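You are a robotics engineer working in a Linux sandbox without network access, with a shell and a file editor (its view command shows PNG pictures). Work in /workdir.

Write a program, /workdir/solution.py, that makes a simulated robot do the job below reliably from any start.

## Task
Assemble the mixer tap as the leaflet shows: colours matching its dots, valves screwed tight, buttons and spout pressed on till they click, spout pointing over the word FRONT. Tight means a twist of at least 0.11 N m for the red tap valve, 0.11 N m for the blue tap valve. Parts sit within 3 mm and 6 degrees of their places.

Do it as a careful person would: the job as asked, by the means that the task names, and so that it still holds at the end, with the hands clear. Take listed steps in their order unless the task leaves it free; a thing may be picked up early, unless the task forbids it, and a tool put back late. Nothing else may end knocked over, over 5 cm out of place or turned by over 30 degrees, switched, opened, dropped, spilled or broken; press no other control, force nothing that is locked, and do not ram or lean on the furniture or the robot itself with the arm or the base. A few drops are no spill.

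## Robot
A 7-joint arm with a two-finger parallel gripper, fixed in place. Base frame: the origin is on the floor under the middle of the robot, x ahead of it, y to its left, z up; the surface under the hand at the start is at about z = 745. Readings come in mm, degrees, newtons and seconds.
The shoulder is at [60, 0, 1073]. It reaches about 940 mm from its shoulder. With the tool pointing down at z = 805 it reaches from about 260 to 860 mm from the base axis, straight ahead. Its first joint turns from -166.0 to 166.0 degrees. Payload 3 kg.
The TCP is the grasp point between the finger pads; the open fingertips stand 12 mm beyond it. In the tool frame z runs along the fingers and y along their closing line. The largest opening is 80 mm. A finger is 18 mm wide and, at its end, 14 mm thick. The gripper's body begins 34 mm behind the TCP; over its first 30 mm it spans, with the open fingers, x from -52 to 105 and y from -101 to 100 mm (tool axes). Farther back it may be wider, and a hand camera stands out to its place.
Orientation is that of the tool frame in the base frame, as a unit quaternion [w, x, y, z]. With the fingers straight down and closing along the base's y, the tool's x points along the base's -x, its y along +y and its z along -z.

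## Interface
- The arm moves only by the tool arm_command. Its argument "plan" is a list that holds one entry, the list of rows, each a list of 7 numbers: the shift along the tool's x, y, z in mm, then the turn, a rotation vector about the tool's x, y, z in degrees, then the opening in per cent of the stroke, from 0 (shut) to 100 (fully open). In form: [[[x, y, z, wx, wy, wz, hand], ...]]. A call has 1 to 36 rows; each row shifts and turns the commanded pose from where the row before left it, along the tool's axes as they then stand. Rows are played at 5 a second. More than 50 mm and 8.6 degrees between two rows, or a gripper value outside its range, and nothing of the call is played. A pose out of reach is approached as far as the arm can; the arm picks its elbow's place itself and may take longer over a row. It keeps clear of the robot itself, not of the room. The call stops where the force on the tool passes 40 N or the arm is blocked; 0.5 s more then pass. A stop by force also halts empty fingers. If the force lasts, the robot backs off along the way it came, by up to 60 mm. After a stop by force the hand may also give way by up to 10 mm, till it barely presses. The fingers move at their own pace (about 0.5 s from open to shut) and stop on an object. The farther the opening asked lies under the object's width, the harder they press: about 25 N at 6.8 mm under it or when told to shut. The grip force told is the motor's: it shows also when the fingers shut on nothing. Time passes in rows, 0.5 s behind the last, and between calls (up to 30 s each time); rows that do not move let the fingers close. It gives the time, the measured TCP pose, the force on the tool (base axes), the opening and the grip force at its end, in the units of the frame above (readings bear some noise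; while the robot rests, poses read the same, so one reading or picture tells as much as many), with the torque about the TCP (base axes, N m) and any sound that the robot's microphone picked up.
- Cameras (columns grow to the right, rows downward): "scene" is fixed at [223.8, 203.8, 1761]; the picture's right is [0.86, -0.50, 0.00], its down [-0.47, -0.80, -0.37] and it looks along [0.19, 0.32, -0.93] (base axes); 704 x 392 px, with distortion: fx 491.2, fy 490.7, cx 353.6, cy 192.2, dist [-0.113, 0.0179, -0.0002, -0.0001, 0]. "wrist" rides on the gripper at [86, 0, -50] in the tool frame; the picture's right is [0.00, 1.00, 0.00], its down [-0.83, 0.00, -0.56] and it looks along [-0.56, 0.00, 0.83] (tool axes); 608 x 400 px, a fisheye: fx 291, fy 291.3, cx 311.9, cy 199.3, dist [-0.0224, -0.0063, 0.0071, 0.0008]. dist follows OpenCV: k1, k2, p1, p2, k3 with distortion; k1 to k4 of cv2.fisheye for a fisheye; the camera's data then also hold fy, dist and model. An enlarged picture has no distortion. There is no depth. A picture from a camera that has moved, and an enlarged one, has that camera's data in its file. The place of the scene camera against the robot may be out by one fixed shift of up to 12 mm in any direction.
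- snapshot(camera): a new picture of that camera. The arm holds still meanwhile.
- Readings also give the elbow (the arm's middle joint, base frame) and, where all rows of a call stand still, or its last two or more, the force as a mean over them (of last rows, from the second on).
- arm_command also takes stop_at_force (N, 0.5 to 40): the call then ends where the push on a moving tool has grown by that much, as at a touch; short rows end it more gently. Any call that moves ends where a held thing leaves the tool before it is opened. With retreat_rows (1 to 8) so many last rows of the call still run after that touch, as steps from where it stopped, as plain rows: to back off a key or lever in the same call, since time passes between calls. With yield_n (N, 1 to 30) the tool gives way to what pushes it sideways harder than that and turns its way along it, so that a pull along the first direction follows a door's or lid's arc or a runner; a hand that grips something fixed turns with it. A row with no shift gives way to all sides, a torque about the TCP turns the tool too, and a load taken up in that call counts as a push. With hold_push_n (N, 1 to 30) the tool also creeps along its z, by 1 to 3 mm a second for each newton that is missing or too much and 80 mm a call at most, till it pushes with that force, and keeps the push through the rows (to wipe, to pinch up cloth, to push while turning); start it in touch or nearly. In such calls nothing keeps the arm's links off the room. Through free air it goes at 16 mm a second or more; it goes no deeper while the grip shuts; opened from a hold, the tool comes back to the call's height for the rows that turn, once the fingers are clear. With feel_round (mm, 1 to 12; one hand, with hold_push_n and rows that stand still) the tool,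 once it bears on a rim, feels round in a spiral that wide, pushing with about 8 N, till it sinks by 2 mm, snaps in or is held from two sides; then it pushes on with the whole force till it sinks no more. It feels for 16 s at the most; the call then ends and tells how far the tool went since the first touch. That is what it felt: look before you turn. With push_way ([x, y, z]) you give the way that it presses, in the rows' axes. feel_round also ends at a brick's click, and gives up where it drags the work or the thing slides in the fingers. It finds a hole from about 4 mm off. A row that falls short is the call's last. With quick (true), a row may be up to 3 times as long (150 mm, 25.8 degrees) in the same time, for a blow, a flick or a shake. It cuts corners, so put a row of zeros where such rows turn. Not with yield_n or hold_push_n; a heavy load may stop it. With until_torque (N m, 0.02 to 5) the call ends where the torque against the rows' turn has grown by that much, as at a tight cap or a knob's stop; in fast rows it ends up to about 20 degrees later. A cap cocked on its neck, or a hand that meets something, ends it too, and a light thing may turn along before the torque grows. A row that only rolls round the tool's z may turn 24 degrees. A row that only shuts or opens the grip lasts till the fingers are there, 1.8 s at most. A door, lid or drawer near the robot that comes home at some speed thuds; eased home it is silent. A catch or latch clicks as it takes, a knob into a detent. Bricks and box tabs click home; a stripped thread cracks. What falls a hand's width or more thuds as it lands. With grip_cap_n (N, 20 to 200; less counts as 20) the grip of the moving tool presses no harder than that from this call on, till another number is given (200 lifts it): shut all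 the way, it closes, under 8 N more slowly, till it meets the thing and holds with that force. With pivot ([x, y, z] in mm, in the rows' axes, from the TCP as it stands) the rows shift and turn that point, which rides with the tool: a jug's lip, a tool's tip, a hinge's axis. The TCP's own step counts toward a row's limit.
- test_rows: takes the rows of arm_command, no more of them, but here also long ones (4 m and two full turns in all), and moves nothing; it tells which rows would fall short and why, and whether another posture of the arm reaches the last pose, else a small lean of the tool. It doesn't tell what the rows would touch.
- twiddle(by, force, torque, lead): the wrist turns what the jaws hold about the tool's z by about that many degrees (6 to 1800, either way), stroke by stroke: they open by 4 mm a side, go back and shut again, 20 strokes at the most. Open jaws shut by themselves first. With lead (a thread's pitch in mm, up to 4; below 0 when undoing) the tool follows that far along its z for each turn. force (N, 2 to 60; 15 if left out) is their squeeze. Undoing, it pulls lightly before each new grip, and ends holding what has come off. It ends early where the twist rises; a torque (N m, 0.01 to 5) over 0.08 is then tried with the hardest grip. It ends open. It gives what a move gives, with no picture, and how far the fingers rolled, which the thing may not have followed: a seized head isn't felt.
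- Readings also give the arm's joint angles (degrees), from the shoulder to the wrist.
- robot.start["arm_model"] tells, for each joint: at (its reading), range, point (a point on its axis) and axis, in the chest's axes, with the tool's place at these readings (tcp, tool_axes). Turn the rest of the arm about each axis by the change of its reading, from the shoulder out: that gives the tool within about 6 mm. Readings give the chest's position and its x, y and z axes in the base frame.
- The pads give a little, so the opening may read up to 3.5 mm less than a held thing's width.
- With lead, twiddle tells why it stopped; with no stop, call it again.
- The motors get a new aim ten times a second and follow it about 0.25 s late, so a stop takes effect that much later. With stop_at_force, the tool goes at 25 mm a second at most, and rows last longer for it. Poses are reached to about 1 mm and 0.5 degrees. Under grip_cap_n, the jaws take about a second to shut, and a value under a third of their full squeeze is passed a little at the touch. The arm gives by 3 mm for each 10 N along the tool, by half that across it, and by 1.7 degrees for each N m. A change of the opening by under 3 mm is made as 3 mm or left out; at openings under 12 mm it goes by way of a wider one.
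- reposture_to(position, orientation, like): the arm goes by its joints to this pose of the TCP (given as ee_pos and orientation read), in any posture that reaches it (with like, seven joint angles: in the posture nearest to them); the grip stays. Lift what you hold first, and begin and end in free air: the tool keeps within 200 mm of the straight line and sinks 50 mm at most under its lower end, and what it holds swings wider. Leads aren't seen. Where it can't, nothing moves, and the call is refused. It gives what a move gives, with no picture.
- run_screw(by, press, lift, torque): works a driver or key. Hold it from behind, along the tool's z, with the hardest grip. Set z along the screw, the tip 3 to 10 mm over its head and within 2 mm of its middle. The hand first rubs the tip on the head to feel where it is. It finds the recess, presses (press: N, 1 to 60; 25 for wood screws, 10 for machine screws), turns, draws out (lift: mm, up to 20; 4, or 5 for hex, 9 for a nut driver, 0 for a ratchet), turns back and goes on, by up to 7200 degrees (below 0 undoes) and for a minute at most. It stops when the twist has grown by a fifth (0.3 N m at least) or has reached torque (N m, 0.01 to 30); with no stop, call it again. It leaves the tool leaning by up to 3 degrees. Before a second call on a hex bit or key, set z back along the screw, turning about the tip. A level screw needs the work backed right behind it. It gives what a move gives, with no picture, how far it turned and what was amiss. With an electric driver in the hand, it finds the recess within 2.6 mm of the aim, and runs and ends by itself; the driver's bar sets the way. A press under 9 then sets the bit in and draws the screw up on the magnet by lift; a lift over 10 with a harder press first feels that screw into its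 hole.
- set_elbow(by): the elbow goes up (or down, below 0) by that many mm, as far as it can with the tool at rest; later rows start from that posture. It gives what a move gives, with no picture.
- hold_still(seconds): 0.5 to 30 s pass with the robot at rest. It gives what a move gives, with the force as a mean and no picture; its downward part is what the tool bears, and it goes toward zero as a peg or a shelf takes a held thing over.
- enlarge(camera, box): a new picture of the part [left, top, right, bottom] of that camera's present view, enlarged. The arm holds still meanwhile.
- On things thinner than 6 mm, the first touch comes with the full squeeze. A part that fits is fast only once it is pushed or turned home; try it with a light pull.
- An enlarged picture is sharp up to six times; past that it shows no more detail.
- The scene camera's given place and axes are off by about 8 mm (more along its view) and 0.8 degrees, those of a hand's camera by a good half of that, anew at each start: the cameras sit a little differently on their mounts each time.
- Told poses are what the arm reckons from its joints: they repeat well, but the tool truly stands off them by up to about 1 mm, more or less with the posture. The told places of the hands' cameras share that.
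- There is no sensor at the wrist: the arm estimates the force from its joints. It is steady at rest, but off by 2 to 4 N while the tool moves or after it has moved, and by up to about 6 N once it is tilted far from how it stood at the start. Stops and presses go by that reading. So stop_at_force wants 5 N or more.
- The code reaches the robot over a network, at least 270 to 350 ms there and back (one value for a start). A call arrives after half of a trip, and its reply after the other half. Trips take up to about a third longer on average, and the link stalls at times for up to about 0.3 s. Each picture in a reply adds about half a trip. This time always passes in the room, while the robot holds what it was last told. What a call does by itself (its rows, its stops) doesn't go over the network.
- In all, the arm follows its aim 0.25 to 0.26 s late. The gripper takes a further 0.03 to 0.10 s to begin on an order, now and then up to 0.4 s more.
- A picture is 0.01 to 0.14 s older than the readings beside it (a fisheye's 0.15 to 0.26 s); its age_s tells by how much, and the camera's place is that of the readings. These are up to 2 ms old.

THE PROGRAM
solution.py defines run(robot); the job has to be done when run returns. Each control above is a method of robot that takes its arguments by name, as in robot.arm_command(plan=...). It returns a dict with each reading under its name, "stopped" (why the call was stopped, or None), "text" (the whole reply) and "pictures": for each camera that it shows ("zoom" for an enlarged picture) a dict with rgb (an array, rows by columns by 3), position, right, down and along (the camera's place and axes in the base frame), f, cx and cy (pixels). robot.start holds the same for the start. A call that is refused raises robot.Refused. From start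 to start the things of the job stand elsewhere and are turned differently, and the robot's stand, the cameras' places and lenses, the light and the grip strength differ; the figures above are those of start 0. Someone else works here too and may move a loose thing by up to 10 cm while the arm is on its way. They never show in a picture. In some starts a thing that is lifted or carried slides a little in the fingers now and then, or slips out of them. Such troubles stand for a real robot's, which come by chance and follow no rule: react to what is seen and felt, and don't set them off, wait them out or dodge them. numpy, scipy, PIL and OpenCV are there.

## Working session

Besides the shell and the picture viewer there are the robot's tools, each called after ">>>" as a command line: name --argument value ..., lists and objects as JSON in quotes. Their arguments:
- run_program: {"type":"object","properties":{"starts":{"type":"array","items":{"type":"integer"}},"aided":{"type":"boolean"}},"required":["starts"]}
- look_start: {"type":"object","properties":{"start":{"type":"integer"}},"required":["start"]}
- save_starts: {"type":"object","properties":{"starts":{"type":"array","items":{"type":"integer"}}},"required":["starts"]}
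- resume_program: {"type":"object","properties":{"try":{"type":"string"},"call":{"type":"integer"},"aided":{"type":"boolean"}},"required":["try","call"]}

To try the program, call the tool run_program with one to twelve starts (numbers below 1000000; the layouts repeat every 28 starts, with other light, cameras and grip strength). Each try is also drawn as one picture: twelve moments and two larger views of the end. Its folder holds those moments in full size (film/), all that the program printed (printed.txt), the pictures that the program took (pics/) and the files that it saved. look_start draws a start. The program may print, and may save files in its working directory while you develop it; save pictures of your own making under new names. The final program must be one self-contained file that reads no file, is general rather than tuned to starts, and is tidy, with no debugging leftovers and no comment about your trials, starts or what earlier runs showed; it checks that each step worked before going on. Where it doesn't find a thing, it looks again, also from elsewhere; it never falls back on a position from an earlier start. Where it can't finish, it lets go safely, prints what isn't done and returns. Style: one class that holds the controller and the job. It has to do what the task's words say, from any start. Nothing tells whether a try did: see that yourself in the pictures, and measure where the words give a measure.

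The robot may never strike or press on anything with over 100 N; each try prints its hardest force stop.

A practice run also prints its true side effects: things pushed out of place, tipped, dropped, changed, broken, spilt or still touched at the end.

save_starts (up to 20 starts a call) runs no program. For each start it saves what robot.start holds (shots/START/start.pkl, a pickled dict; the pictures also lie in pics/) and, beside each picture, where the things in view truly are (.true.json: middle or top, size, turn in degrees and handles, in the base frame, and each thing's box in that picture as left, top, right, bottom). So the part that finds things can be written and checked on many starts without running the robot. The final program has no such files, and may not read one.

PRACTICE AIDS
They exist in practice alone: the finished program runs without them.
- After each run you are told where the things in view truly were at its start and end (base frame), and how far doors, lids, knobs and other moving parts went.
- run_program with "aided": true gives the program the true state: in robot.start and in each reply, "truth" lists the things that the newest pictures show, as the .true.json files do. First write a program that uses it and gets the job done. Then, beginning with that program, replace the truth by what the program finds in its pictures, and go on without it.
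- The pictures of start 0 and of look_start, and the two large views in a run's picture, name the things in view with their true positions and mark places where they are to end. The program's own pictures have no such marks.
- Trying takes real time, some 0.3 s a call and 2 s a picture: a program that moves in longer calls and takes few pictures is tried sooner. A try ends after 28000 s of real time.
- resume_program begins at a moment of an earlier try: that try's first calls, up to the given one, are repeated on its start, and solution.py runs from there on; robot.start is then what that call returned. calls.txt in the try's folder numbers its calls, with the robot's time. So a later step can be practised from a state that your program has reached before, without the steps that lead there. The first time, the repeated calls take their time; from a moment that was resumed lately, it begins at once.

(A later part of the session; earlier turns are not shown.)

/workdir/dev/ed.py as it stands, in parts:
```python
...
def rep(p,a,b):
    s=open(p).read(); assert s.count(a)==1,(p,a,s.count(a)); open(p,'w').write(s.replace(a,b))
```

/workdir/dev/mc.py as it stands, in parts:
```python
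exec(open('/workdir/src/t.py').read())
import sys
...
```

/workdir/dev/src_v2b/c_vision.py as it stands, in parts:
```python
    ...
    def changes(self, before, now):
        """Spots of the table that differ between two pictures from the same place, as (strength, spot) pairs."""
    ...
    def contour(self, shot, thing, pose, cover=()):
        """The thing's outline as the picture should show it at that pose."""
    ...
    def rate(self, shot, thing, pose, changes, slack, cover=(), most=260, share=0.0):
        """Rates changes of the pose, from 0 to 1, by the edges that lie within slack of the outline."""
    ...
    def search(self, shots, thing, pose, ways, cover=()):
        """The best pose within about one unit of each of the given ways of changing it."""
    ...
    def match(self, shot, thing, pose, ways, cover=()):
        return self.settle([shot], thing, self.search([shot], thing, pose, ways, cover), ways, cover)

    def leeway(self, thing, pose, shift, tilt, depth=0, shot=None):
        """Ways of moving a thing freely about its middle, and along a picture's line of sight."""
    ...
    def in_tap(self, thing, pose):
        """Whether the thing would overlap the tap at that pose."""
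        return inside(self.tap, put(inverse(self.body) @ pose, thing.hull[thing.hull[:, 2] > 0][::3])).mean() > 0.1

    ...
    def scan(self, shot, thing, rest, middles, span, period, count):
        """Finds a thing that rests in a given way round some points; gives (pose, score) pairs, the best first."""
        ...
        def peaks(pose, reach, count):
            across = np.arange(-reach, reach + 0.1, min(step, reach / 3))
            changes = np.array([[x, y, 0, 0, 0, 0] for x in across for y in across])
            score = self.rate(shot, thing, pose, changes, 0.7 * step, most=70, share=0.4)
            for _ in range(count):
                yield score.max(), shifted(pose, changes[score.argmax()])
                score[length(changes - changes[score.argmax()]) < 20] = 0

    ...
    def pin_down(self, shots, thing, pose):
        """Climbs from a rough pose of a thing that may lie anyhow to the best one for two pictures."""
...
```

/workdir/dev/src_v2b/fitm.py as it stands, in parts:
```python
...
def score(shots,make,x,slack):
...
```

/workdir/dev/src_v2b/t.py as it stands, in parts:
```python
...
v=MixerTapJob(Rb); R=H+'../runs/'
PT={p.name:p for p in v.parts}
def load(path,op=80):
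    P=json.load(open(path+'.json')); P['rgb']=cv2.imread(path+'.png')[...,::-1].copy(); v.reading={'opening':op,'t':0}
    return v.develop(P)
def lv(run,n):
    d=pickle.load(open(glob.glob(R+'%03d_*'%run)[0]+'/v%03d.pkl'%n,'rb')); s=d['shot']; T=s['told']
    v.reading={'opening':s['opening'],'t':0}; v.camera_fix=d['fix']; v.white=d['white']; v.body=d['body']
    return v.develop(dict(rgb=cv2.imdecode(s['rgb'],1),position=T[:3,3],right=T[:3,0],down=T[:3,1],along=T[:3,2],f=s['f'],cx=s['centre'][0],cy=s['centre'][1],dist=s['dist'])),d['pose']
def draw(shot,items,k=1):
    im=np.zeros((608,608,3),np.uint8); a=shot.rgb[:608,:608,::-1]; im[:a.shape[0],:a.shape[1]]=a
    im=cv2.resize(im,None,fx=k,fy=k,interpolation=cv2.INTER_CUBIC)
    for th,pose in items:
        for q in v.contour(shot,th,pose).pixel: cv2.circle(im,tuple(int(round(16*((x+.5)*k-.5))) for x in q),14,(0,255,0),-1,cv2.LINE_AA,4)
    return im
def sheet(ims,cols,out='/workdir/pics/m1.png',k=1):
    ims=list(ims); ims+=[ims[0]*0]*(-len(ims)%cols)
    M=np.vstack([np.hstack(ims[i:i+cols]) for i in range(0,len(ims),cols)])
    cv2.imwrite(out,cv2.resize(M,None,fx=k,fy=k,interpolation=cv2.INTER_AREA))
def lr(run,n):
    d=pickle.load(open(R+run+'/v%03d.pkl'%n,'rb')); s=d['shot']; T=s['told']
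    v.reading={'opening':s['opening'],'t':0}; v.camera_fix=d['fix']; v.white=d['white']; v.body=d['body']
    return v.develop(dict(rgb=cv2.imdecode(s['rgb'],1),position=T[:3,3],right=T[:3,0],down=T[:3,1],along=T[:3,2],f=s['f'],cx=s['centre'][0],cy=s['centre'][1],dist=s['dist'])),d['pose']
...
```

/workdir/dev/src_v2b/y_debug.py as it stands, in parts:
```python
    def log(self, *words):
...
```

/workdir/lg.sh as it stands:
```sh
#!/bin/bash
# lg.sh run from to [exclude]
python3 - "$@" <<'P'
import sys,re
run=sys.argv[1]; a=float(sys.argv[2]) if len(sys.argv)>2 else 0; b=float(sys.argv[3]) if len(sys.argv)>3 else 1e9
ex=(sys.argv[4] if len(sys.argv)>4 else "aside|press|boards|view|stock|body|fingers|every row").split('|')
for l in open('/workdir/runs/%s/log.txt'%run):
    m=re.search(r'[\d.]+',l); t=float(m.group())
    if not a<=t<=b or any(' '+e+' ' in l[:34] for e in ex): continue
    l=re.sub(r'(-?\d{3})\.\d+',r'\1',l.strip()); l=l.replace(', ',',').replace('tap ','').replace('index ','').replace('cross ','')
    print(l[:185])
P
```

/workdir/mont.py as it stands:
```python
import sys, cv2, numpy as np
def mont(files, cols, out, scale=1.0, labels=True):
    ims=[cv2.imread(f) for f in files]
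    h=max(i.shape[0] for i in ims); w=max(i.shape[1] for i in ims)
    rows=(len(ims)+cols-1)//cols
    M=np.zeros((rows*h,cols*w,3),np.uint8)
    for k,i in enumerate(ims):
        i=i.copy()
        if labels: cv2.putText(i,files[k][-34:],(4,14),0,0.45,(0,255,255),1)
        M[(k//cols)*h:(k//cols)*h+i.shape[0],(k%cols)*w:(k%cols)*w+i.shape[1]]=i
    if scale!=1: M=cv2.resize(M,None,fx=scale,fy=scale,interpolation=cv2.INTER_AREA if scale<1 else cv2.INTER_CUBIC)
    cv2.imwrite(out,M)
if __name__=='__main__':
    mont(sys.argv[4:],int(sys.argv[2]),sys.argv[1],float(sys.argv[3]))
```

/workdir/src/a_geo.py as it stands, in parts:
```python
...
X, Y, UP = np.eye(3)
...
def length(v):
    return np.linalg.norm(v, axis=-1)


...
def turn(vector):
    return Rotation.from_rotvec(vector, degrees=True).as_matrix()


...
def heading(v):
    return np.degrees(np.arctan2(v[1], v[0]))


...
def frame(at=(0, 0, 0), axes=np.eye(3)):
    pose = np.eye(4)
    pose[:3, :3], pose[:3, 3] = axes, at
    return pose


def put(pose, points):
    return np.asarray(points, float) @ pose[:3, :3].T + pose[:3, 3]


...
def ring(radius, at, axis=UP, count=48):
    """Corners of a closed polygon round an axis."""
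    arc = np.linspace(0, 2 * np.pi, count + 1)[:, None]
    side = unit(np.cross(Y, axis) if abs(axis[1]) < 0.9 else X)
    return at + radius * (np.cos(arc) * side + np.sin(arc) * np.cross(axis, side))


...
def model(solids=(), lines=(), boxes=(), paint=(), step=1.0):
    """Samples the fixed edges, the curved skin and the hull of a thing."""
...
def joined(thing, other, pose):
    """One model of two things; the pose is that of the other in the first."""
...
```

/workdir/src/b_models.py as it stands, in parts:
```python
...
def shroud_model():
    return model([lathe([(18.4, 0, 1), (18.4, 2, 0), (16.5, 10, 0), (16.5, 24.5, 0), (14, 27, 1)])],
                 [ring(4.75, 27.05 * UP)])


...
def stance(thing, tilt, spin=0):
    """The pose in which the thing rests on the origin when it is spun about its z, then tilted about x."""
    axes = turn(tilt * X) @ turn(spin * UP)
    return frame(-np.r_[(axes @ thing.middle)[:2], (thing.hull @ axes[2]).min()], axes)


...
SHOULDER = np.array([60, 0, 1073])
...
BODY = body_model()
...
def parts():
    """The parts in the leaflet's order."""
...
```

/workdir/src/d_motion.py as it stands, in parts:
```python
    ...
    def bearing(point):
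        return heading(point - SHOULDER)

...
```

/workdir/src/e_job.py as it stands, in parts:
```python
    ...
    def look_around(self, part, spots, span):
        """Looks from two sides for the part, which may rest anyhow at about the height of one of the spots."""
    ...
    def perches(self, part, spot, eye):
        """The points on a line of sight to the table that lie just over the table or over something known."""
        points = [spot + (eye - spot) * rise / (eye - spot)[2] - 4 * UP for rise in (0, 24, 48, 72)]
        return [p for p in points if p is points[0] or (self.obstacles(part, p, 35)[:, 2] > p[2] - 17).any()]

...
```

```bash
cd /workdir && ./lg.sh 027_start17 250 1200 "aside|press|boards|view|stock|body|fingers|every row|scan|around|test|target|held|both|near|stray|seat|lower|twiddle|changes" | cut -c1-130 | grep -v "heard: snap" | head -70
```

```text
309 DONE blue valve 206 MB
340 width 33.0 lean 0.0 yaw 24.58
342 DROP red side's shroud 1 18 [310,669,874]
344 TROUBLE the red side's shroud slipped out of the fingers
364 width 33.0 lean 0.0 yaw 24.82
392 DONE red side's shroud 206 MB
421 width 33.0 lean 0.0 yaw 30.04
423 DROP blue side's shroud 6 36 [251,721,928]
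427 TROUBLE the blue side's shroud slipped out of the fingers
446 width 33.0 lean 0.0 yaw 30.17
480 DONE blue side's shroud 206 MB
527 width 57.3 lean 0.0 yaw -89.95
529 DROP red side's handle 31 36 [395,381,917]
538 TROUBLE the red side's handle slipped out of the fingers
547 truth [[[376,360,753],45.0,0],[[817,237,781],-45.0,0]]
586 width 57.3 lean 0.0 yaw -90.02
613 DONE red side's handle 206 MB
653 width 21.1 lean 0.0 yaw -0.03
655 slid [-10.62,-10.59,0.0] 15.0
705 width 57.3 lean 0.0 yaw -88.3
707 DROP blue side's handle 32 36 [498,249,918]
716 TROUBLE the blue side's handle slipped out of the fingers
727 truth [[[473,467,842],135,0],[[491,246,753],43.0,0]]
770 width 57.3 lean 0.0 yaw -91.89
797 DONE blue side's handle 206 MB
822 TROUBLE the red button is not where it was seen
855 width 19.8 lean 0.0 yaw 29.77
858 DROP red button 2 21 [260,733,891]
861 TROUBLE the red button slipped out of the fingers
879 width 19.8 lean 0.0 yaw 29.82
914 DONE red button 206 MB
944 width 19.8 lean 0.0 yaw 22.61
954 DROP blue button 3 6 [593,334,918]
957 TROUBLE the blue button slipped out of the fingers
974 truth [[[474,466,858],-80.0,0],[[570,315,764],-70.0,0]]
!! 1006 arm_command out of reach,approached as far as the arm can: row 10 (row 10: joint 6 at its end (1 is at the shoulder); shor
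1006 TROUBLE something is in the way to the blue button
!! 1036 arm_command out of reach,approached as far as the arm can: row 10 (row 10: joint 6 at its end (1 is at the shoulder); shor
1036 TROUBLE something is in the way to the blue button
!! 1065 arm_command out of reach,approached as far as the arm can: row 10 (row 10: joint 6 at its end (1 is at the shoulder); shor
1065 TROUBLE something is in the way to the blue button
!! 1109 arm_command out of reach,approached as far as the arm can: row 2 (row 2: joint 6,7 at its end (1 is at the shoulder); shor
!! 1139 arm_command out of reach,approached as far as the arm can: row 10 (row 10: joint 6 at its end (1 is at the shoulder); shor
1139 TROUBLE something is in the way to the blue button
!! 1187 arm_command out of reach,approached as far as the arm can: row 2 (row 2: joint 6,7 at its end (1 is at the shoulder); shor
```

```bash
cd /workdir && ./lg.sh 027_start13 725 912 "aside|press|boards|view|body|fingers|every row|scan|around|twiddle|changes|stray|truth" | cut -c1-165 | awk '/test/{n++; if(n>6 && n%8) next} {print}'; head -3 runs/027_start13/calls.txt | cut -c1-300; ls runs/027_start13 | grep -v "^v" 
```

```text
725 TROUBLE the red side's handle slipped out of the fingers
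736 stock [-0.07,-0.32,0.0] -0.22 0.51 v093 <body [573,368,780] y-45.0 t0>
772 near [-0.54,0.29,-0.47] 0.4 v096 <handle [420,316,753] y42.0 t0>
772 both [420,316,742] -138 [-0.02,-0.0,1.0] 0.4
779 width 57.3 lean 45.0 yaw -93.34
791 held [-11.53,-0.22,12.15] was [-12.84,-0.09,12.92] [-0.16,-0.56,-0.0] 0.52 v097 <handle [510,432,888] y135 t1>
791 target [0.05,0.18,0.0] 0.21 v098 <body [573,368,780] y-45.0 t0>
803 stock [-0.85,-1.3,0.0] -0.0 0.5 v099 <body [573,368,780] y-45.0 t0>
814 held [-13.37,-0.1,13.96] was [-11.53,-0.22,12.15] [-0.49,-0.43,0.1] 0.52 v100 <handle [510,431,883] y135 t1>
814 target [0.0,0.23,0.0] 0.18 v101 <body [573,368,780] y-45.0 t0>
823 stock [0.25,-2.54,0.0] -0.63 0.5 v102 <body [573,368,780] y-45.0 t0>
!! 826 arm_command heard: thud [465,306,1067] [-0.2,-0.4,0.3] 0.0
!! 826 arm_command stopped in row 6: the held thing left the tool; the commanded pose is now the measured one [465,306,1067] [-0.2,-0.4,0.3] 0.0
826 TROUBLE the red side's handle slipped out of the fingers
832 stock [-0.65,-1.47,0.0] 0.29 0.54 v103 <body [573,368,780] y-45.0 t0>
!! 863 arm_command out of reach,approached as far as the arm can: row 8 (row 8: joint 1,7 at its end (1 is at the shoulder); short by 8.0 mm and 0. [485,323,874] [-0
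863 TROUBLE something is in the way to the red side's handle
897 near [1.6,0.48,1.34] 0.5 v108 <handle [485,325,753] y-32.0 t0>
897 both [485,325,745] -121 [-0.0,0.01,1.0] 0.39
907 width 30.3 lean 0.0 yaw 155 rough
911 lay down [466,261,753] 0.43 60
1 3.0 s arm_command
2 3.3 s snapshot
3 8.0 s arm_command
calls.txt
film
film.png
log.txt
pics
printed.txt
solution.py
```

```bash
cd /workdir && ./lg.sh 027_start14 0 2400 "aside|press|boards|view|stock|body|fingers|every row|scan|around|test|target|held|both|near|stray|seat|lower|twiddle|changes" | cut -c1-130 | grep -v "heard: snap" | tail -42; echo; ./lg.sh 027_start16 250 800 "aside|press|boards|view|stock|body|fingers|every row|scan|around|target|held|both|near|seat|lower|twiddle|changes" | cut -c1-150 | grep -v "heard: snap" | awk '/test/{n++; if(n>4 && n%40) next} {print}' | head -50
```

```text
665 truth [[[494,451,762],-144,93],[[544,396,820],-67.0,0]]
796 truth [[[494,451,762],-144,93],[[544,396,820],-67.0,0]]
842 width 0.0 lean 0.0 yaw 84.98 rough
876 truth [[[494,451,762],-144,93],[[544,396,820],-67.0,0]]
939 truth [[[494,451,762],-144,93],[[544,396,820],-67.0,0]]
947 truth [[[494,451,762],-144,93],[[544,396,820],-67.0,0]]
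951 truth [[[494,451,762],-144,93],[[544,396,820],-67.0,0]]
1067 truth [[[494,451,762],-144,93],[[544,396,820],-67.0,0]]
1198 truth [[[494,451,762],-144,93],[[544,396,820],-67.0,0]]
1233 truth [[[494,451,762],-144,93],[[544,396,820],-67.0,0]]
1251 truth [[[494,451,762],-144,93],[[544,396,820],-67.0,0]]
1399 width 32.9 lean 49.0 yaw -89.17
1402 lay down [500,225,764] 22.13 60
1454 width 32.9 lean 0.0 yaw -17.99
1457 DROP blue side's shroud 10 16 [584,244,927]
1462 TROUBLE the blue side's shroud slipped out of the fingers
1471 truth [[[553,237,758],-35.0,0],[[544,396,820],-67.0,0]]
1506 width 32.2 lean 0.0 yaw -4.3
1535 DONE blue side's shroud 206 MB
1578 width 57.2 lean 0.0 yaw -90.12
!! 1586 arm_command heard: thud [514,219,916] [-0.4,-0.8,0.2] 0.0
!! 1586 arm_command stopped in row 26: the held thing left the tool; the commanded pose is now the measured one [514,219,916] [-0.
1586 TROUBLE the red side's handle slipped out of the fingers
1595 truth [[[546,199,753],9.0,0],[[887,166,781],-45.0,0]]
1680 width 21.2 lean 0.0 yaw -0.13
1684 slid [-53.02,-53.05,0.0] 75.0
1727 width 57.2 lean 0.0 yaw -87.58
1758 DONE red side's handle 206 MB
1814 truth [[[546,199,753],9.0,0],[[544,396,842],45.0,0]]
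1931 truth [[[546,199,753],9.0,0],[[544,396,842],45.0,0]]
2006 truth [[[546,199,753],9.0,0],[[544,396,842],45.0,0]]
2010 truth [[[546,199,753],9.0,0],[[544,396,842],45.0,0]]
2147 width 57.2 lean 0.0 yaw -126
2150 DROP blue side's handle 4 26 [545,199,912]
2154 TROUBLE the blue side's handle slipped out of the fingers
2160 truth [[[546,200,753],7.0,0],[[544,396,842],45.0,0]]
2222 truth [[[546,200,753],7.0,0],[[544,396,842],45.0,0]]
2270 width 57.2 lean 0.0 yaw -126
2350 DONE blue side's handle 206 MB
2392 width 20.0 lean 0.0 yaw 22.56
2394 DROP red button 16 21 [511,444,917]
2400 TROUBLE the red button slipped out of the fingers

346 DONE blue valve 206 MB
378 width 33.0 lean 0.0 yaw 28.22
381 DROP red side's shroud 17 21 [487,453,928]
387 TROUBLE the red side's shroud slipped out of the fingers
403 truth [[[328,646,784],-44.0,0],[[474,500,758],-69.0,0]]
423 stray [473,500,744] [-0.0,0.0,1.0] 0.67 True False v043 <shroud [474,500,758] y-69.0 t0>
441 width 32.0 lean 0.0 yaw 20.34
470 DONE red side's shroud 206 MB
502 width 32.7 lean 0.0 yaw 22.4
513 DROP blue side's shroud 0 4 [614,285,928]
515 TROUBLE the blue side's shroud slipped out of the fingers
530 truth [[[580,257,758],-68.0,0],[[509,432,820],-90.0,0]]
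549 stray [579,257,745] [-0.0,-0.0,1.0] 0.64 True False v062 <shroud [580,257,758] y-68.0 t0>
576 width 32.7 lean 6.0 yaw 41.27
614 DONE blue side's shroud 206 MB
657 width 57.4 lean 0.0 yaw -90.22
687 DONE red side's handle 206 MB
727 width 21.4 lean 0.0 yaw -0.13
730 slid [-28.25,-28.32,0.0] 40.0
777 width 57.4 lean 0.0 yaw -88.33
```

```bash
cd /workdir && F="aside|press|boards|view|stock|body|fingers|every row|scan|target|lower|twiddle"; ./lg.sh 027_start16 800 960 "$F" | cut -c1-150 | awk '/test/{n++; if(n>3 && n%60) next} {print}' | head -24; echo ==14; ./lg.sh 027_start14 340 700 "$F|test|around|held|seat" | cut -c1-150 | grep -v "stray.* 0\.[012][0-9]* [TF]" | head -40;  ./lg.sh 027_start14 2500 3000 "$F|test|around|stray|changes|both|near|seat" | cut -c1-150 | grep -A12 "DONE blue button" | head -16
```

```text
807 seat [0.31,-0.15,0.43] [-0.26,0.45,89.81] 0.53 v089 <shroud [636,304,820] y-110 t0> v090 <shroud [636,304,820] y-110 t0>
807 DONE blue side's handle 206 MB
833 near [-0.45,-0.85,0.0] 0.81 v094 <red button [312,745,778] y-44.0 t0>
833 both [312,745,771] 0.0 [0.0,0.0,1.0] 0.78
839 width 20.1 lean 0.0 yaw 26.2
841 DROP red button 15 22 [447,529,920]
847 TROUBLE the red button slipped out of the fingers
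856 changes 0 [[53.43,[386,626]],[47.71,[303,773]],[7.03,[523,489]]]
856 truth [[[391,628,756],-127,90],[[370,689,778],-44.0,0]]
866 around [386,626,748] 2 [0.61,0.53,0.51,0.48,0.46,0.42] v096 <red button [391,628,756] y-127 t90>
877 stray [385,632,755] [0.79,-0.61,0.01] 0.62 True False v097 <red button [391,628,756] y-127 t90>
877 TROUBLE the hand can't get at the red button
884 around [390,628,749] 2 [0.63,0.57,0.5,0.47,0.43,0.42] v098 <red button [391,628,756] y-127 t90>
897 stray [385,632,756] [0.8,-0.6,0.0] 0.59 True False v099 <red button [391,628,756] y-127 t90>
897 TROUBLE the hand can't get at the red button
904 around [390,628,749] 2 [0.61,0.58,0.5,0.49,0.45,0.42] v100 <red button [391,628,756] y-127 t90>
917 stray [385,632,756] [0.8,-0.6,0.0] 0.62 True False v101 <red button [391,628,756] y-127 t90>
917 TROUBLE the hand can't get at the red button
925 around [390,628,749] 2 [0.57,0.54,0.45,0.45,0.42,0.41] v102 <red button [391,628,756] y-127 t90>
938 stray [384,632,755] [0.79,-0.61,-0.01] 0.56 True False v103 <red button [391,628,756] y-127 t90>
938 TROUBLE the hand can't get at the red button
947 around [390,628,749] 2 [0.57,0.56,0.48,0.42,0.38,0.38] v104 <red button [391,628,756] y-127 t90>
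==14
346 near [0.08,0.15,0.0] 0.57 v035 <shroud [366,585,784] y-44.0 t0>
346 both [364,584,771] 0.0 [0.0,0.0,1.0] 0.55
352 width 32.2 lean 0.0 yaw 17.44
355 DROP red side's shroud 16 18 [544,395,928]
360 TROUBLE the red side's shroud slipped out of the fingers
375 changes 0 [[28.11,[505,447]],[9.14,[643,351]],[18.58,[352,589]],[16.34,[358,631]]]
375 truth [[[494,451,762],-144,93],[[308,640,784],-44.0,0]]
395 stray [501,387,761] [-0.73,0.67,-0.12] 0.31 True True v043 <red valve [545,396,824] y15.0 t0>
414 stray [606,332,812] [0.04,-0.04,-1.0] 0.59 True True v050 <body [608,332,780] y-45.0 t0>
414 stray [606,332,812] [0.04,-0.04,-1.0] 0.59 True True v051 <body [608,332,780] y-45.0 t0>
414 stray [606,332,811] [-0.03,0.18,0.98] 0.35 True False v052 <body [608,332,780] y-45.0 t0>
424 near [-0.94,-1.21,0.56] 0.26 v053 <body [608,332,780] y-45.0 t0>
424 TROUBLE the red side's shroud is not where it was seen
441 stray [602,289,841] [0.7,0.71,-0.08] 0.3 False False v055 <body [608,332,780] y-45.0 t0>
451 changes 0 [[29.27,[505,447]],[14.63,[457,63.21]],[18.91,[351,590]],[15.85,[358,631]]]
451 truth [[[494,451,762],-144,93],[[308,640,784],-44.0,0]]
471 stray [502,386,763] [-0.72,0.67,-0.15] 0.32 True True v063 <red valve [545,396,824] y15.0 t0>
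471 stray [502,398,812] [-0.74,0.66,-0.14] 0.31 False False v064 <red valve [545,396,824] y15.0 t0>
553 near [-0.01,0.61,0.0] 0.52 v084 <shroud [308,640,784] y-44.0 t0>
553 both [306,639,770] 0.0 [0.0,0.0,1.0] 0.48
559 width 32.9 lean 0.0 yaw 23.87
587 DONE red side's shroud 206 MB
622 changes 0 []
622 truth [[[494,451,762],-144,93],[[544,396,820],-67.0,0]]
653 changes -45 [[38.73,[711,343]],[24.12,[738,384]]]
653 truth [[[494,451,762],-144,93],[[544,396,820],-67.0,0]]
661 changes 45 [[34.22,[649,391]],[35.97,[519,450]],[45.31,[329,541]],[38.42,[270,600]],[20.57,[366,583]],[20.23,[387,610]],[27.73,[326,668]]]
661 truth [[[494,451,762],-144,93],[[544,396,820],-67.0,0]]
665 changes 0 [[30.74,[580,452]],[26.23,[728,281]],[22.67,[553,428]],[28.56,[505,447]],[8.47,[642,355]],[31.49,[309,566]],[15.91,[353,590]],[28.64,[24
665 truth [[[494,451,762],-144,93],[[544,396,820],-67.0,0]]
686 stray [542,395,806] [-0.0,-0.01,1.0] 0.51 True True v107 <shroud [544,396,820] y-67.0 t0>
686 stray [542,395,806] [-0.0,-0.01,1.0] 0.51 True True v108 <shroud [544,396,820] y-67.0 t0>
686 stray [553,382,840] [-0.68,-0.68,0.28] 0.32 False False v109 <red valve [545,396,824] y15.0 t0>
686 stray [498,425,822] [0.71,-0.71,0.04] 0.3 False False v110 <shroud [494,451,762] y-144 t93>
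2679 DONE blue button 206 MB
2715 width 21.2 lean 0.0 yaw 0.51
2719 slid [53.48,52.59,0.0] 0.0
!! 2727 arm_command heard: thud [545,187,1027] [-0.6,0.8,0.2] 0.0
!! 2727 arm_command stopped in row 24: the held thing left the tool; the commanded pose is now the measured one [545,187,1027] [-0.6,0.8,0.2] 0.0
2727 TROUBLE the spout slipped out of the fingers
!! 2728 arm_command heard: thud,thud [545,187,1026] [-0.2,0.4,-0.1] 16.0
2738 truth [[[258,426,44.0],-129,130]]
```

```bash
cd /workdir && grep -E "around" runs/027_start14/log.txt | awk '$1>360 && $1<1400' | grep -E "\[(50|49)[0-9]\.[0-9]*, 4[45]" | cut -c1-150; python3 mont.py pics/m1.png 3 0.75 runs/027_start14/v042.jpg runs/027_start14/v043.jpg runs/027_start14/v062.jpg
```

```text
 383.8 around [505.32, 447.89, 749.21] 3 [0.58, 0.57, 0.44, 0.44, 0.35, 0.34] v042 <red tap valve [545.0, 396.0, 824.0] y15.0 t0>
 459.8 around [505.32, 447.89, 749.21] 3 [0.59, 0.47, 0.44, 0.35, 0.34, 0.33] v062 <red tap valve [545.0, 396.0, 824.0] y15.0 t0>
 734.6 around [505.07, 447.86, 749.21] 3 [0.58, 0.44, 0.43, 0.35, 0.35, 0.35] v127 <tap shroud [544.0, 396.0, 820.0] y-67.0 t0>
 979.1 around [505.07, 447.86, 749.21] 3 [0.48, 0.43, 0.41, 0.33, 0.32, 0.31] v184 <tap shroud [544.0, 396.0, 820.0] y-67.0 t0>
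1260.0 around [505.07, 447.86, 749.21] 3 [0.55, 0.33, 0.33, 0.33, 0.33, 0.31] v248 <tap shroud [544.0, 396.0, 820.0] y-67.0 t0>
1365.1 around [479.6, 487.45, 757.21] 1 [0.55, 0.54, 0.51, 0.41, 0.4, 0.39] v285 <tap shroud [494.0, 451.0, 762.0] y-144.0 t93>
```

View /workdir/pics/m1.png

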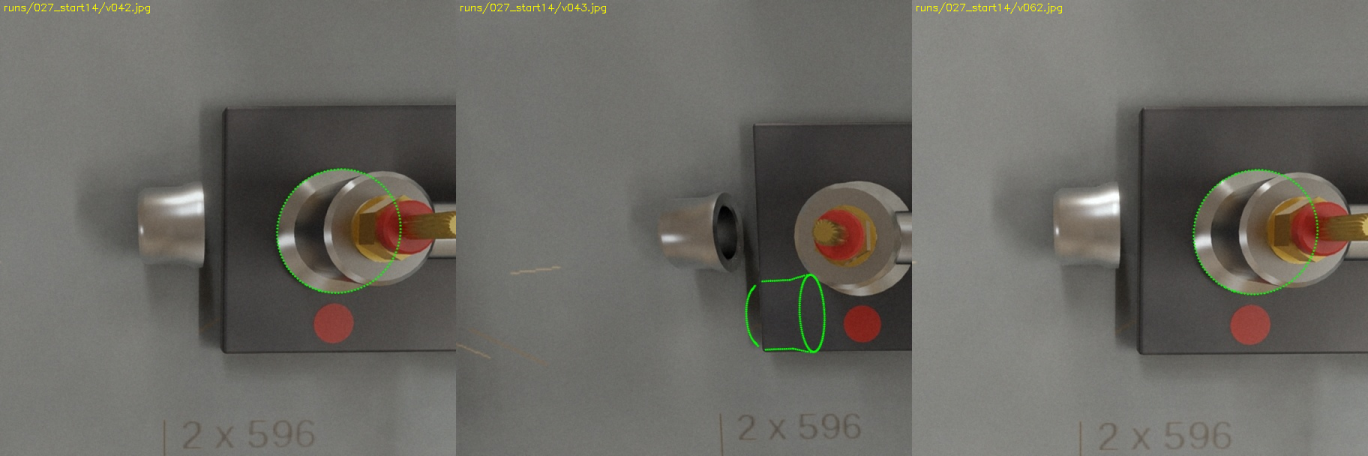

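```bash
cd /workdir && cat > /tmp/a.py <<'P'
exec(open('/workdir/src/t.py').read())
part=PT["red side's shroud"]; th=part.model
shot,_=lr("027_start14",42); other,_=lr("027_start14",43); v.ahead=45
for p in v.parts[:2]: v.tap=joined(v.tap,p.model,frame([0,p.side*90,p.seat]))
truth=np.array([494,451,762.])
best=max((v.pin_down([shot,other],th,frame(truth-[0,0,17],turn(y*UP))@stance(th,92)) for y in (36,45,54,216,225)),key=lambda p:p[1])
pose=best[0]; print(put(pose,th.middle),pose[:3,2],best[1],[v.rate(s,th,pose,np.zeros((1,6)),0.25) for s in (shot,other)])
from scipy import ndimage as nd
for s in (other,):
    rs=np.arange(8,20,0.1); out=[]
    for r in rs:
        m=model([], [ring(r,0*UP)]); out.append(v.rate(s,m,pose,np.zeros((1,6)),0.25)[0])
    print([(round(r,1),round(o,2)) for r,o in zip(rs,out) if o>0.3][::2])
spots=v.perches(part,np.array([505.3,447.9,753.2]),v.body[:3,3]+[-220,-130,393]); print(spots)
for tilt,spin in part.stances:
    for p,s in v.scan(shot,th,stance(th,tilt,spin),spots,33,360 if tilt%180 else 0,2):
        q,s2=v.match(shot,th,p,v.leeway(th,p,1.5,10,18,shot))
        c=v.contour(shot,th,q,[(v.tap,v.body)])
        print(tilt,round(s,2),round(s2,2),(put(q,th.middle)-truth).round(),round(c.share,2),v.in_tap(th,q))
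sheet([draw(shot,[(th,pose)]),draw(other,[(th,pose)])],2)
P
time python3 /tmp/a.py
```

```text
[492.99 450.35 762.61] [-0.72  0.69 -0.05] 0.5081909482196426 [array([0.49]), array([0.53])]
[(np.float64(10.0), np.float64(0.3)), (np.float64(12.8), np.float64(0.31)), (np.float64(13.0), np.float64(0.34)), (np.float64(13.2), np.float64(0.37)), (np.float64(13.4), np.float64(0.38)), (np.float64(13.6), np.float64(0.39)), (np.float64(13.8), np.float64(0.36)), (np.float64(14.0), np.float64(0.31)), (np.float64(17.4), np.float64(0.32)), (np.float64(17.6), np.float64(0.44)), (np.float64(17.8), np.float64(0.53)), (np.float64(18.0), np.float64(0.62)), (np.float64(18.2), np.float64(0.66)), (np.float64(18.4), np.float64(0.67)), (np.float64(18.6), np.float64(0.64)), (np.float64(18.8), np.float64(0.57)), (np.float64(19.0), np.float64(0.5)), (np.float64(19.2), np.float64(0.42)), (np.float64(19.4), np.float64(0.34))]
[array([505.3, 447.9, 749.2]), array([497.94, 432.57, 773.2 ]), array([490.57, 417.24, 797.2 ])]
0 0.19 0.2 [  2. -54.  31.] 1.0 False
0 0.19 0.1 [ 28. -35.  55.] 1.0 False
22 0.17 0.22 [ -1. -56.  11.] 0.98 False
22 0.17 0.21 [ -6. -42.  45.] 1.0 False
45 0.2 0.24 [ 15. -26.  64.] 1.0 False
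45 0.2 0.27 [ 32. -42.  55.] 0.91 True
68 0.17 0.19 [ 13. -27.  77.] 1.0 False
68 0.17 0.28 [ 19. -20.  80.] 1.0 False
92 0.3 0.45 [ -2. -42.  50.] 1.0 False
92 0.3 0.44 [ -2. -51.  11.] 1.0 False
115 0.28 0.33 [  4. -53.  28.] 1.0 False
115 0.26 0.25 [ 15. -27.  27.] 1.0 False
138 0.32 0.31 [ 25. -28.  25.] 0.87 False
138 0.29 0.35 [  3. -57.  15.] 0.98 False
160 0.33 0.52 [ 27. -35.  72.] 1.0 False
160 0.29 0.29 [  3. -50.  13.] 1.0 False
180 0.2 0.23 [ -3. -46.  16.] 1.0 False
180 0.19 0.32 [  2. -47.  11.] 1.0 False
real	0m11.349s
user	0m12.204s
sys	0m0.273s
```

```bash
cd /workdir && cat > /tmp/e.py <<'P'
exec(open('/workdir/dev/ed.py').read())
rep(B,'[ring(4.75, 27.05 * UP)])','[ring(4.75, 27.05 * UP), ring(13.5, -0.05 * UP)])')
rep(V,'''            score = self.rate(shot, thing, pose, changes, 0.7 * step, most=70, share=0.4)
''','''            score = self.rate(shot, thing, pose, changes, 0.7 * step, most=70, share=0.4)
            score -= 0.8 * ndimage.gaussian_filter(score.reshape(len(across), -1), 4).ravel() * (count > 1)
''')
rep(V,'''score[length(changes - changes[score.argmax()]) < 20] = 0''','''score[length(changes - changes[score.argmax()]) < 20] = -1''')
P
cp src/c_vision.py /tmp/c_old.py; python3 /tmp/e.py
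cat > dev/strays.py <<'P'
exec(open('/workdir/src/t.py').read())
import re,ast
cases=[]
for run in sorted(os.listdir(R)):
    if run[:3] not in('024','025','026','027'): continue
    L=open(R+run+'/log.txt').read().splitlines(); done=[]; seen=set()
    for i,l in enumerate(L):
        if ' DONE ' in l: done.append(re.search(r'DONE (.*) \d+ MB',l).group(1))
        m=re.search(r'around (\[.*?\]) (\d) \[.*?\] v(\d+)',l)
        if not m or i+1>=len(L) or ' stray ' not in L[i+1]: continue
        name='spout' if run[:3]=='025' else [p.name for p in v.parts if p.name not in done][0]
        if name=='spout' : continue
        spot=np.array(ast.literal_eval(m.group(1))); n1=int(m.group(3)); n2=int(re.search(r' v(\d+)',L[i+1]).group(1))
        tr=pickle.load(open(R+run+'/v%03d.pkl'%n1,'rb'))['truth'] or []
        c=[t for t in tr if t['name'].endswith(PT[name].kind) and length((np.array(t['centre'])-spot)[:2])<45 and t['centre'][2]<800 and ('red' in t['name'])>=('red' in name and PT[name].kind in('valve','button')) and ('blue' in t['name'])>=('blue' in name and PT[name].kind in('valve','button'))]
        if not c: continue
        key=tuple(c[0]['centre'])
        if key in seen and not(run=='027_start14' and n1<200 and key[0]==494): continue
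        seen.add(key); cases.append((run,name,list(done),spot,int(m.group(2)),n1,n2,c[0]))
k,K=int(sys.argv[1]),int(sys.argv[2])
for run,name,done,spot,n,n1,n2,t in cases[k::K]:
    part=PT[name]; thing=part.model
    shot,_=lr(run,n1); other,_=lr(run,n2); v.ahead=heading(v.body[:3,0]); v.tap=BODY
    for p in v.parts:
        p.done=p.name in done
        if p.done: v.tap=joined(v.tap,p.model,frame([0,p.side*90,p.seat]))
    eye=SHOULDER+turn(v.bearing(v.body[:3,3])*UP)@[404,0,65]
    spots=[spot+(eye-spot)*r/(eye-spot)[2] for r in (0,24,48,72)[:n]]
    it=iter([shot,other]); v.look_down=lambda *a: next(it); v.log=lambda *a:None; v.show=lambda *a:None
    v.rests=lambda part,pose: put(pose,thing.hull)[:,2].min()<790; t0=time.time(); part.pose=None
    got=v.look_around(part,spots,22+0.3*thing.size)
    err=length(put(part.pose,thing.middle)-t['centre']) if got else -1; part.pose=None
    print('OK ' if 0<=err<5 else 'BAD',run,n1,name,n,t['tilt'],round(err,1),round(time.time()-t0),flush=True)
P
export OMP_NUM_THREADS=1; (timeout 500 python3 dev/strays.py 0 2 > /tmp/s0.txt 2>&1 & timeout 500 python3 dev/strays.py 1 2 > /tmp/s1.txt 2>&1; wait); cat /tmp/s0.txt /tmp/s1.txt | grep -c OK; cat /tmp/s0.txt /tmp/s1.txt | grep -v OK; grep "start14" /tmp/s?.txt | head
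```

```text
27
BAD 026_start14 177 red side's handle 2 0 -1 16
BAD 026_start17 51 blue side's shroud 2 93 34.3 15
BAD 027_start14 305 red side's handle 1 0 -1 18
BAD 027_start14 62 red side's shroud 3 93 -1 14
BAD 027_start14 184 blue side's shroud 3 93 99.3 13
/tmp/s0.txt:OK  026_start14 30 blue valve 1 98 1.3 16
/tmp/s0.txt:BAD 026_start14 177 red side's handle 2 0 -1 16
/tmp/s0.txt:OK  027_start14 42 red side's shroud 3 93 1.4 14
/tmp/s0.txt:OK  027_start14 127 blue side's shroud 3 93 1.0 15
/tmp/s0.txt:OK  027_start14 288 blue side's shroud 1 0 1.7 12
/tmp/s0.txt:BAD 027_start14 305 red side's handle 1 0 -1 18
/tmp/s0.txt:OK  027_start14 417 red button 1 0 1.2 14
/tmp/s1.txt:OK  026_start14 27 blue valve 1 98 1.1 16
/tmp/s1.txt:OK  026_start14 66 blue side's shroud 2 0 1.3 12
/tmp/s1.txt:BAD 027_start14 62 red side's shroud 3 93 -1 14
```

```bash
cd /workdir && cat > /tmp/a.py <<'P'
exec(open('/workdir/src/t.py').read())
ims=[]
for run,n,name,c,y,tilt in (("026_start14",177,"red side's handle",(533,340,765),75,0),("027_start14",305,"red side's handle",(546,199,753),9,0),("026_start17",51,"red side's shroud",(694,475,762),50,93)):
    th=PT[name].model
    a,_=lr(run,n); b,_=lr(run,n+1)
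    best=max((v.pin_down([a,b],th,frame(np.array(c)-[0,0,8 if not tilt else 17],turn(yy*UP))@stance(th,tilt)) for yy in ((y,) if not tilt else range(45,360,90))),key=lambda p:p[1])
    pose=best[0]; print(run,put(pose,th.middle),pose[:3,2],best[1],[v.rate(s,th,pose,np.zeros((1,6)),0.25) for s in (a,b)])
    ims+=[draw(a,[(th,pose)]),draw(b,[(th,pose)])]
sheet(ims[::2]+ims[1::2],3,k=0.7)
P
python3 /tmp/a.py; grep -A4 "v305" runs/027_start14/log.txt | cut -c1-150
```

```text
026_start14 [532.22 340.33 766.07] [-0.05 -0.02  1.  ] 0.36404977375565606 [array([0.35]), array([0.37])]
027_start14 [544.72 199.75 749.98] [0.01 0.04 1.  ] 0.3056787330316742 [array([0.24]), array([0.37])]
026_start17 [693.12 475.93 762.95] [-0.66  0.75 -0.05] 0.5428136104506991 [array([0.56]), array([0.53])]
1603.4 around [533.56, 207.74, 749.21] 1 [0.42, 0.42, 0.42, 0.41, 0.33, 0.32] v305 <cross handle [546.0, 199.0, 753.0] y9.0 t0>
1615.2 stray [544.94, 197.98, 746.34] [-0.0, 0.05, 1.0] 0.32 True False v306 <cross handle [546.0, 199.0, 753.0] y9.0 t0>
1615.2 stray [544.64, 199.44, 741.72] [0.01, 0.04, 1.0] 0.31 True False v307 <cross handle [546.0, 199.0, 753.0] y9.0 t0>
1615.2 stray [544.63, 199.41, 741.7] [0.01, 0.04, 1.0] 0.31 True False v308 <cross handle [546.0, 199.0, 753.0] y9.0 t0>
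1615.2 stray [544.62, 199.39, 741.67] [0.01, 0.05, 1.0] 0.31 True False v309 <cross handle [546.0, 199.0, 753.0] y9.0 t0>
```

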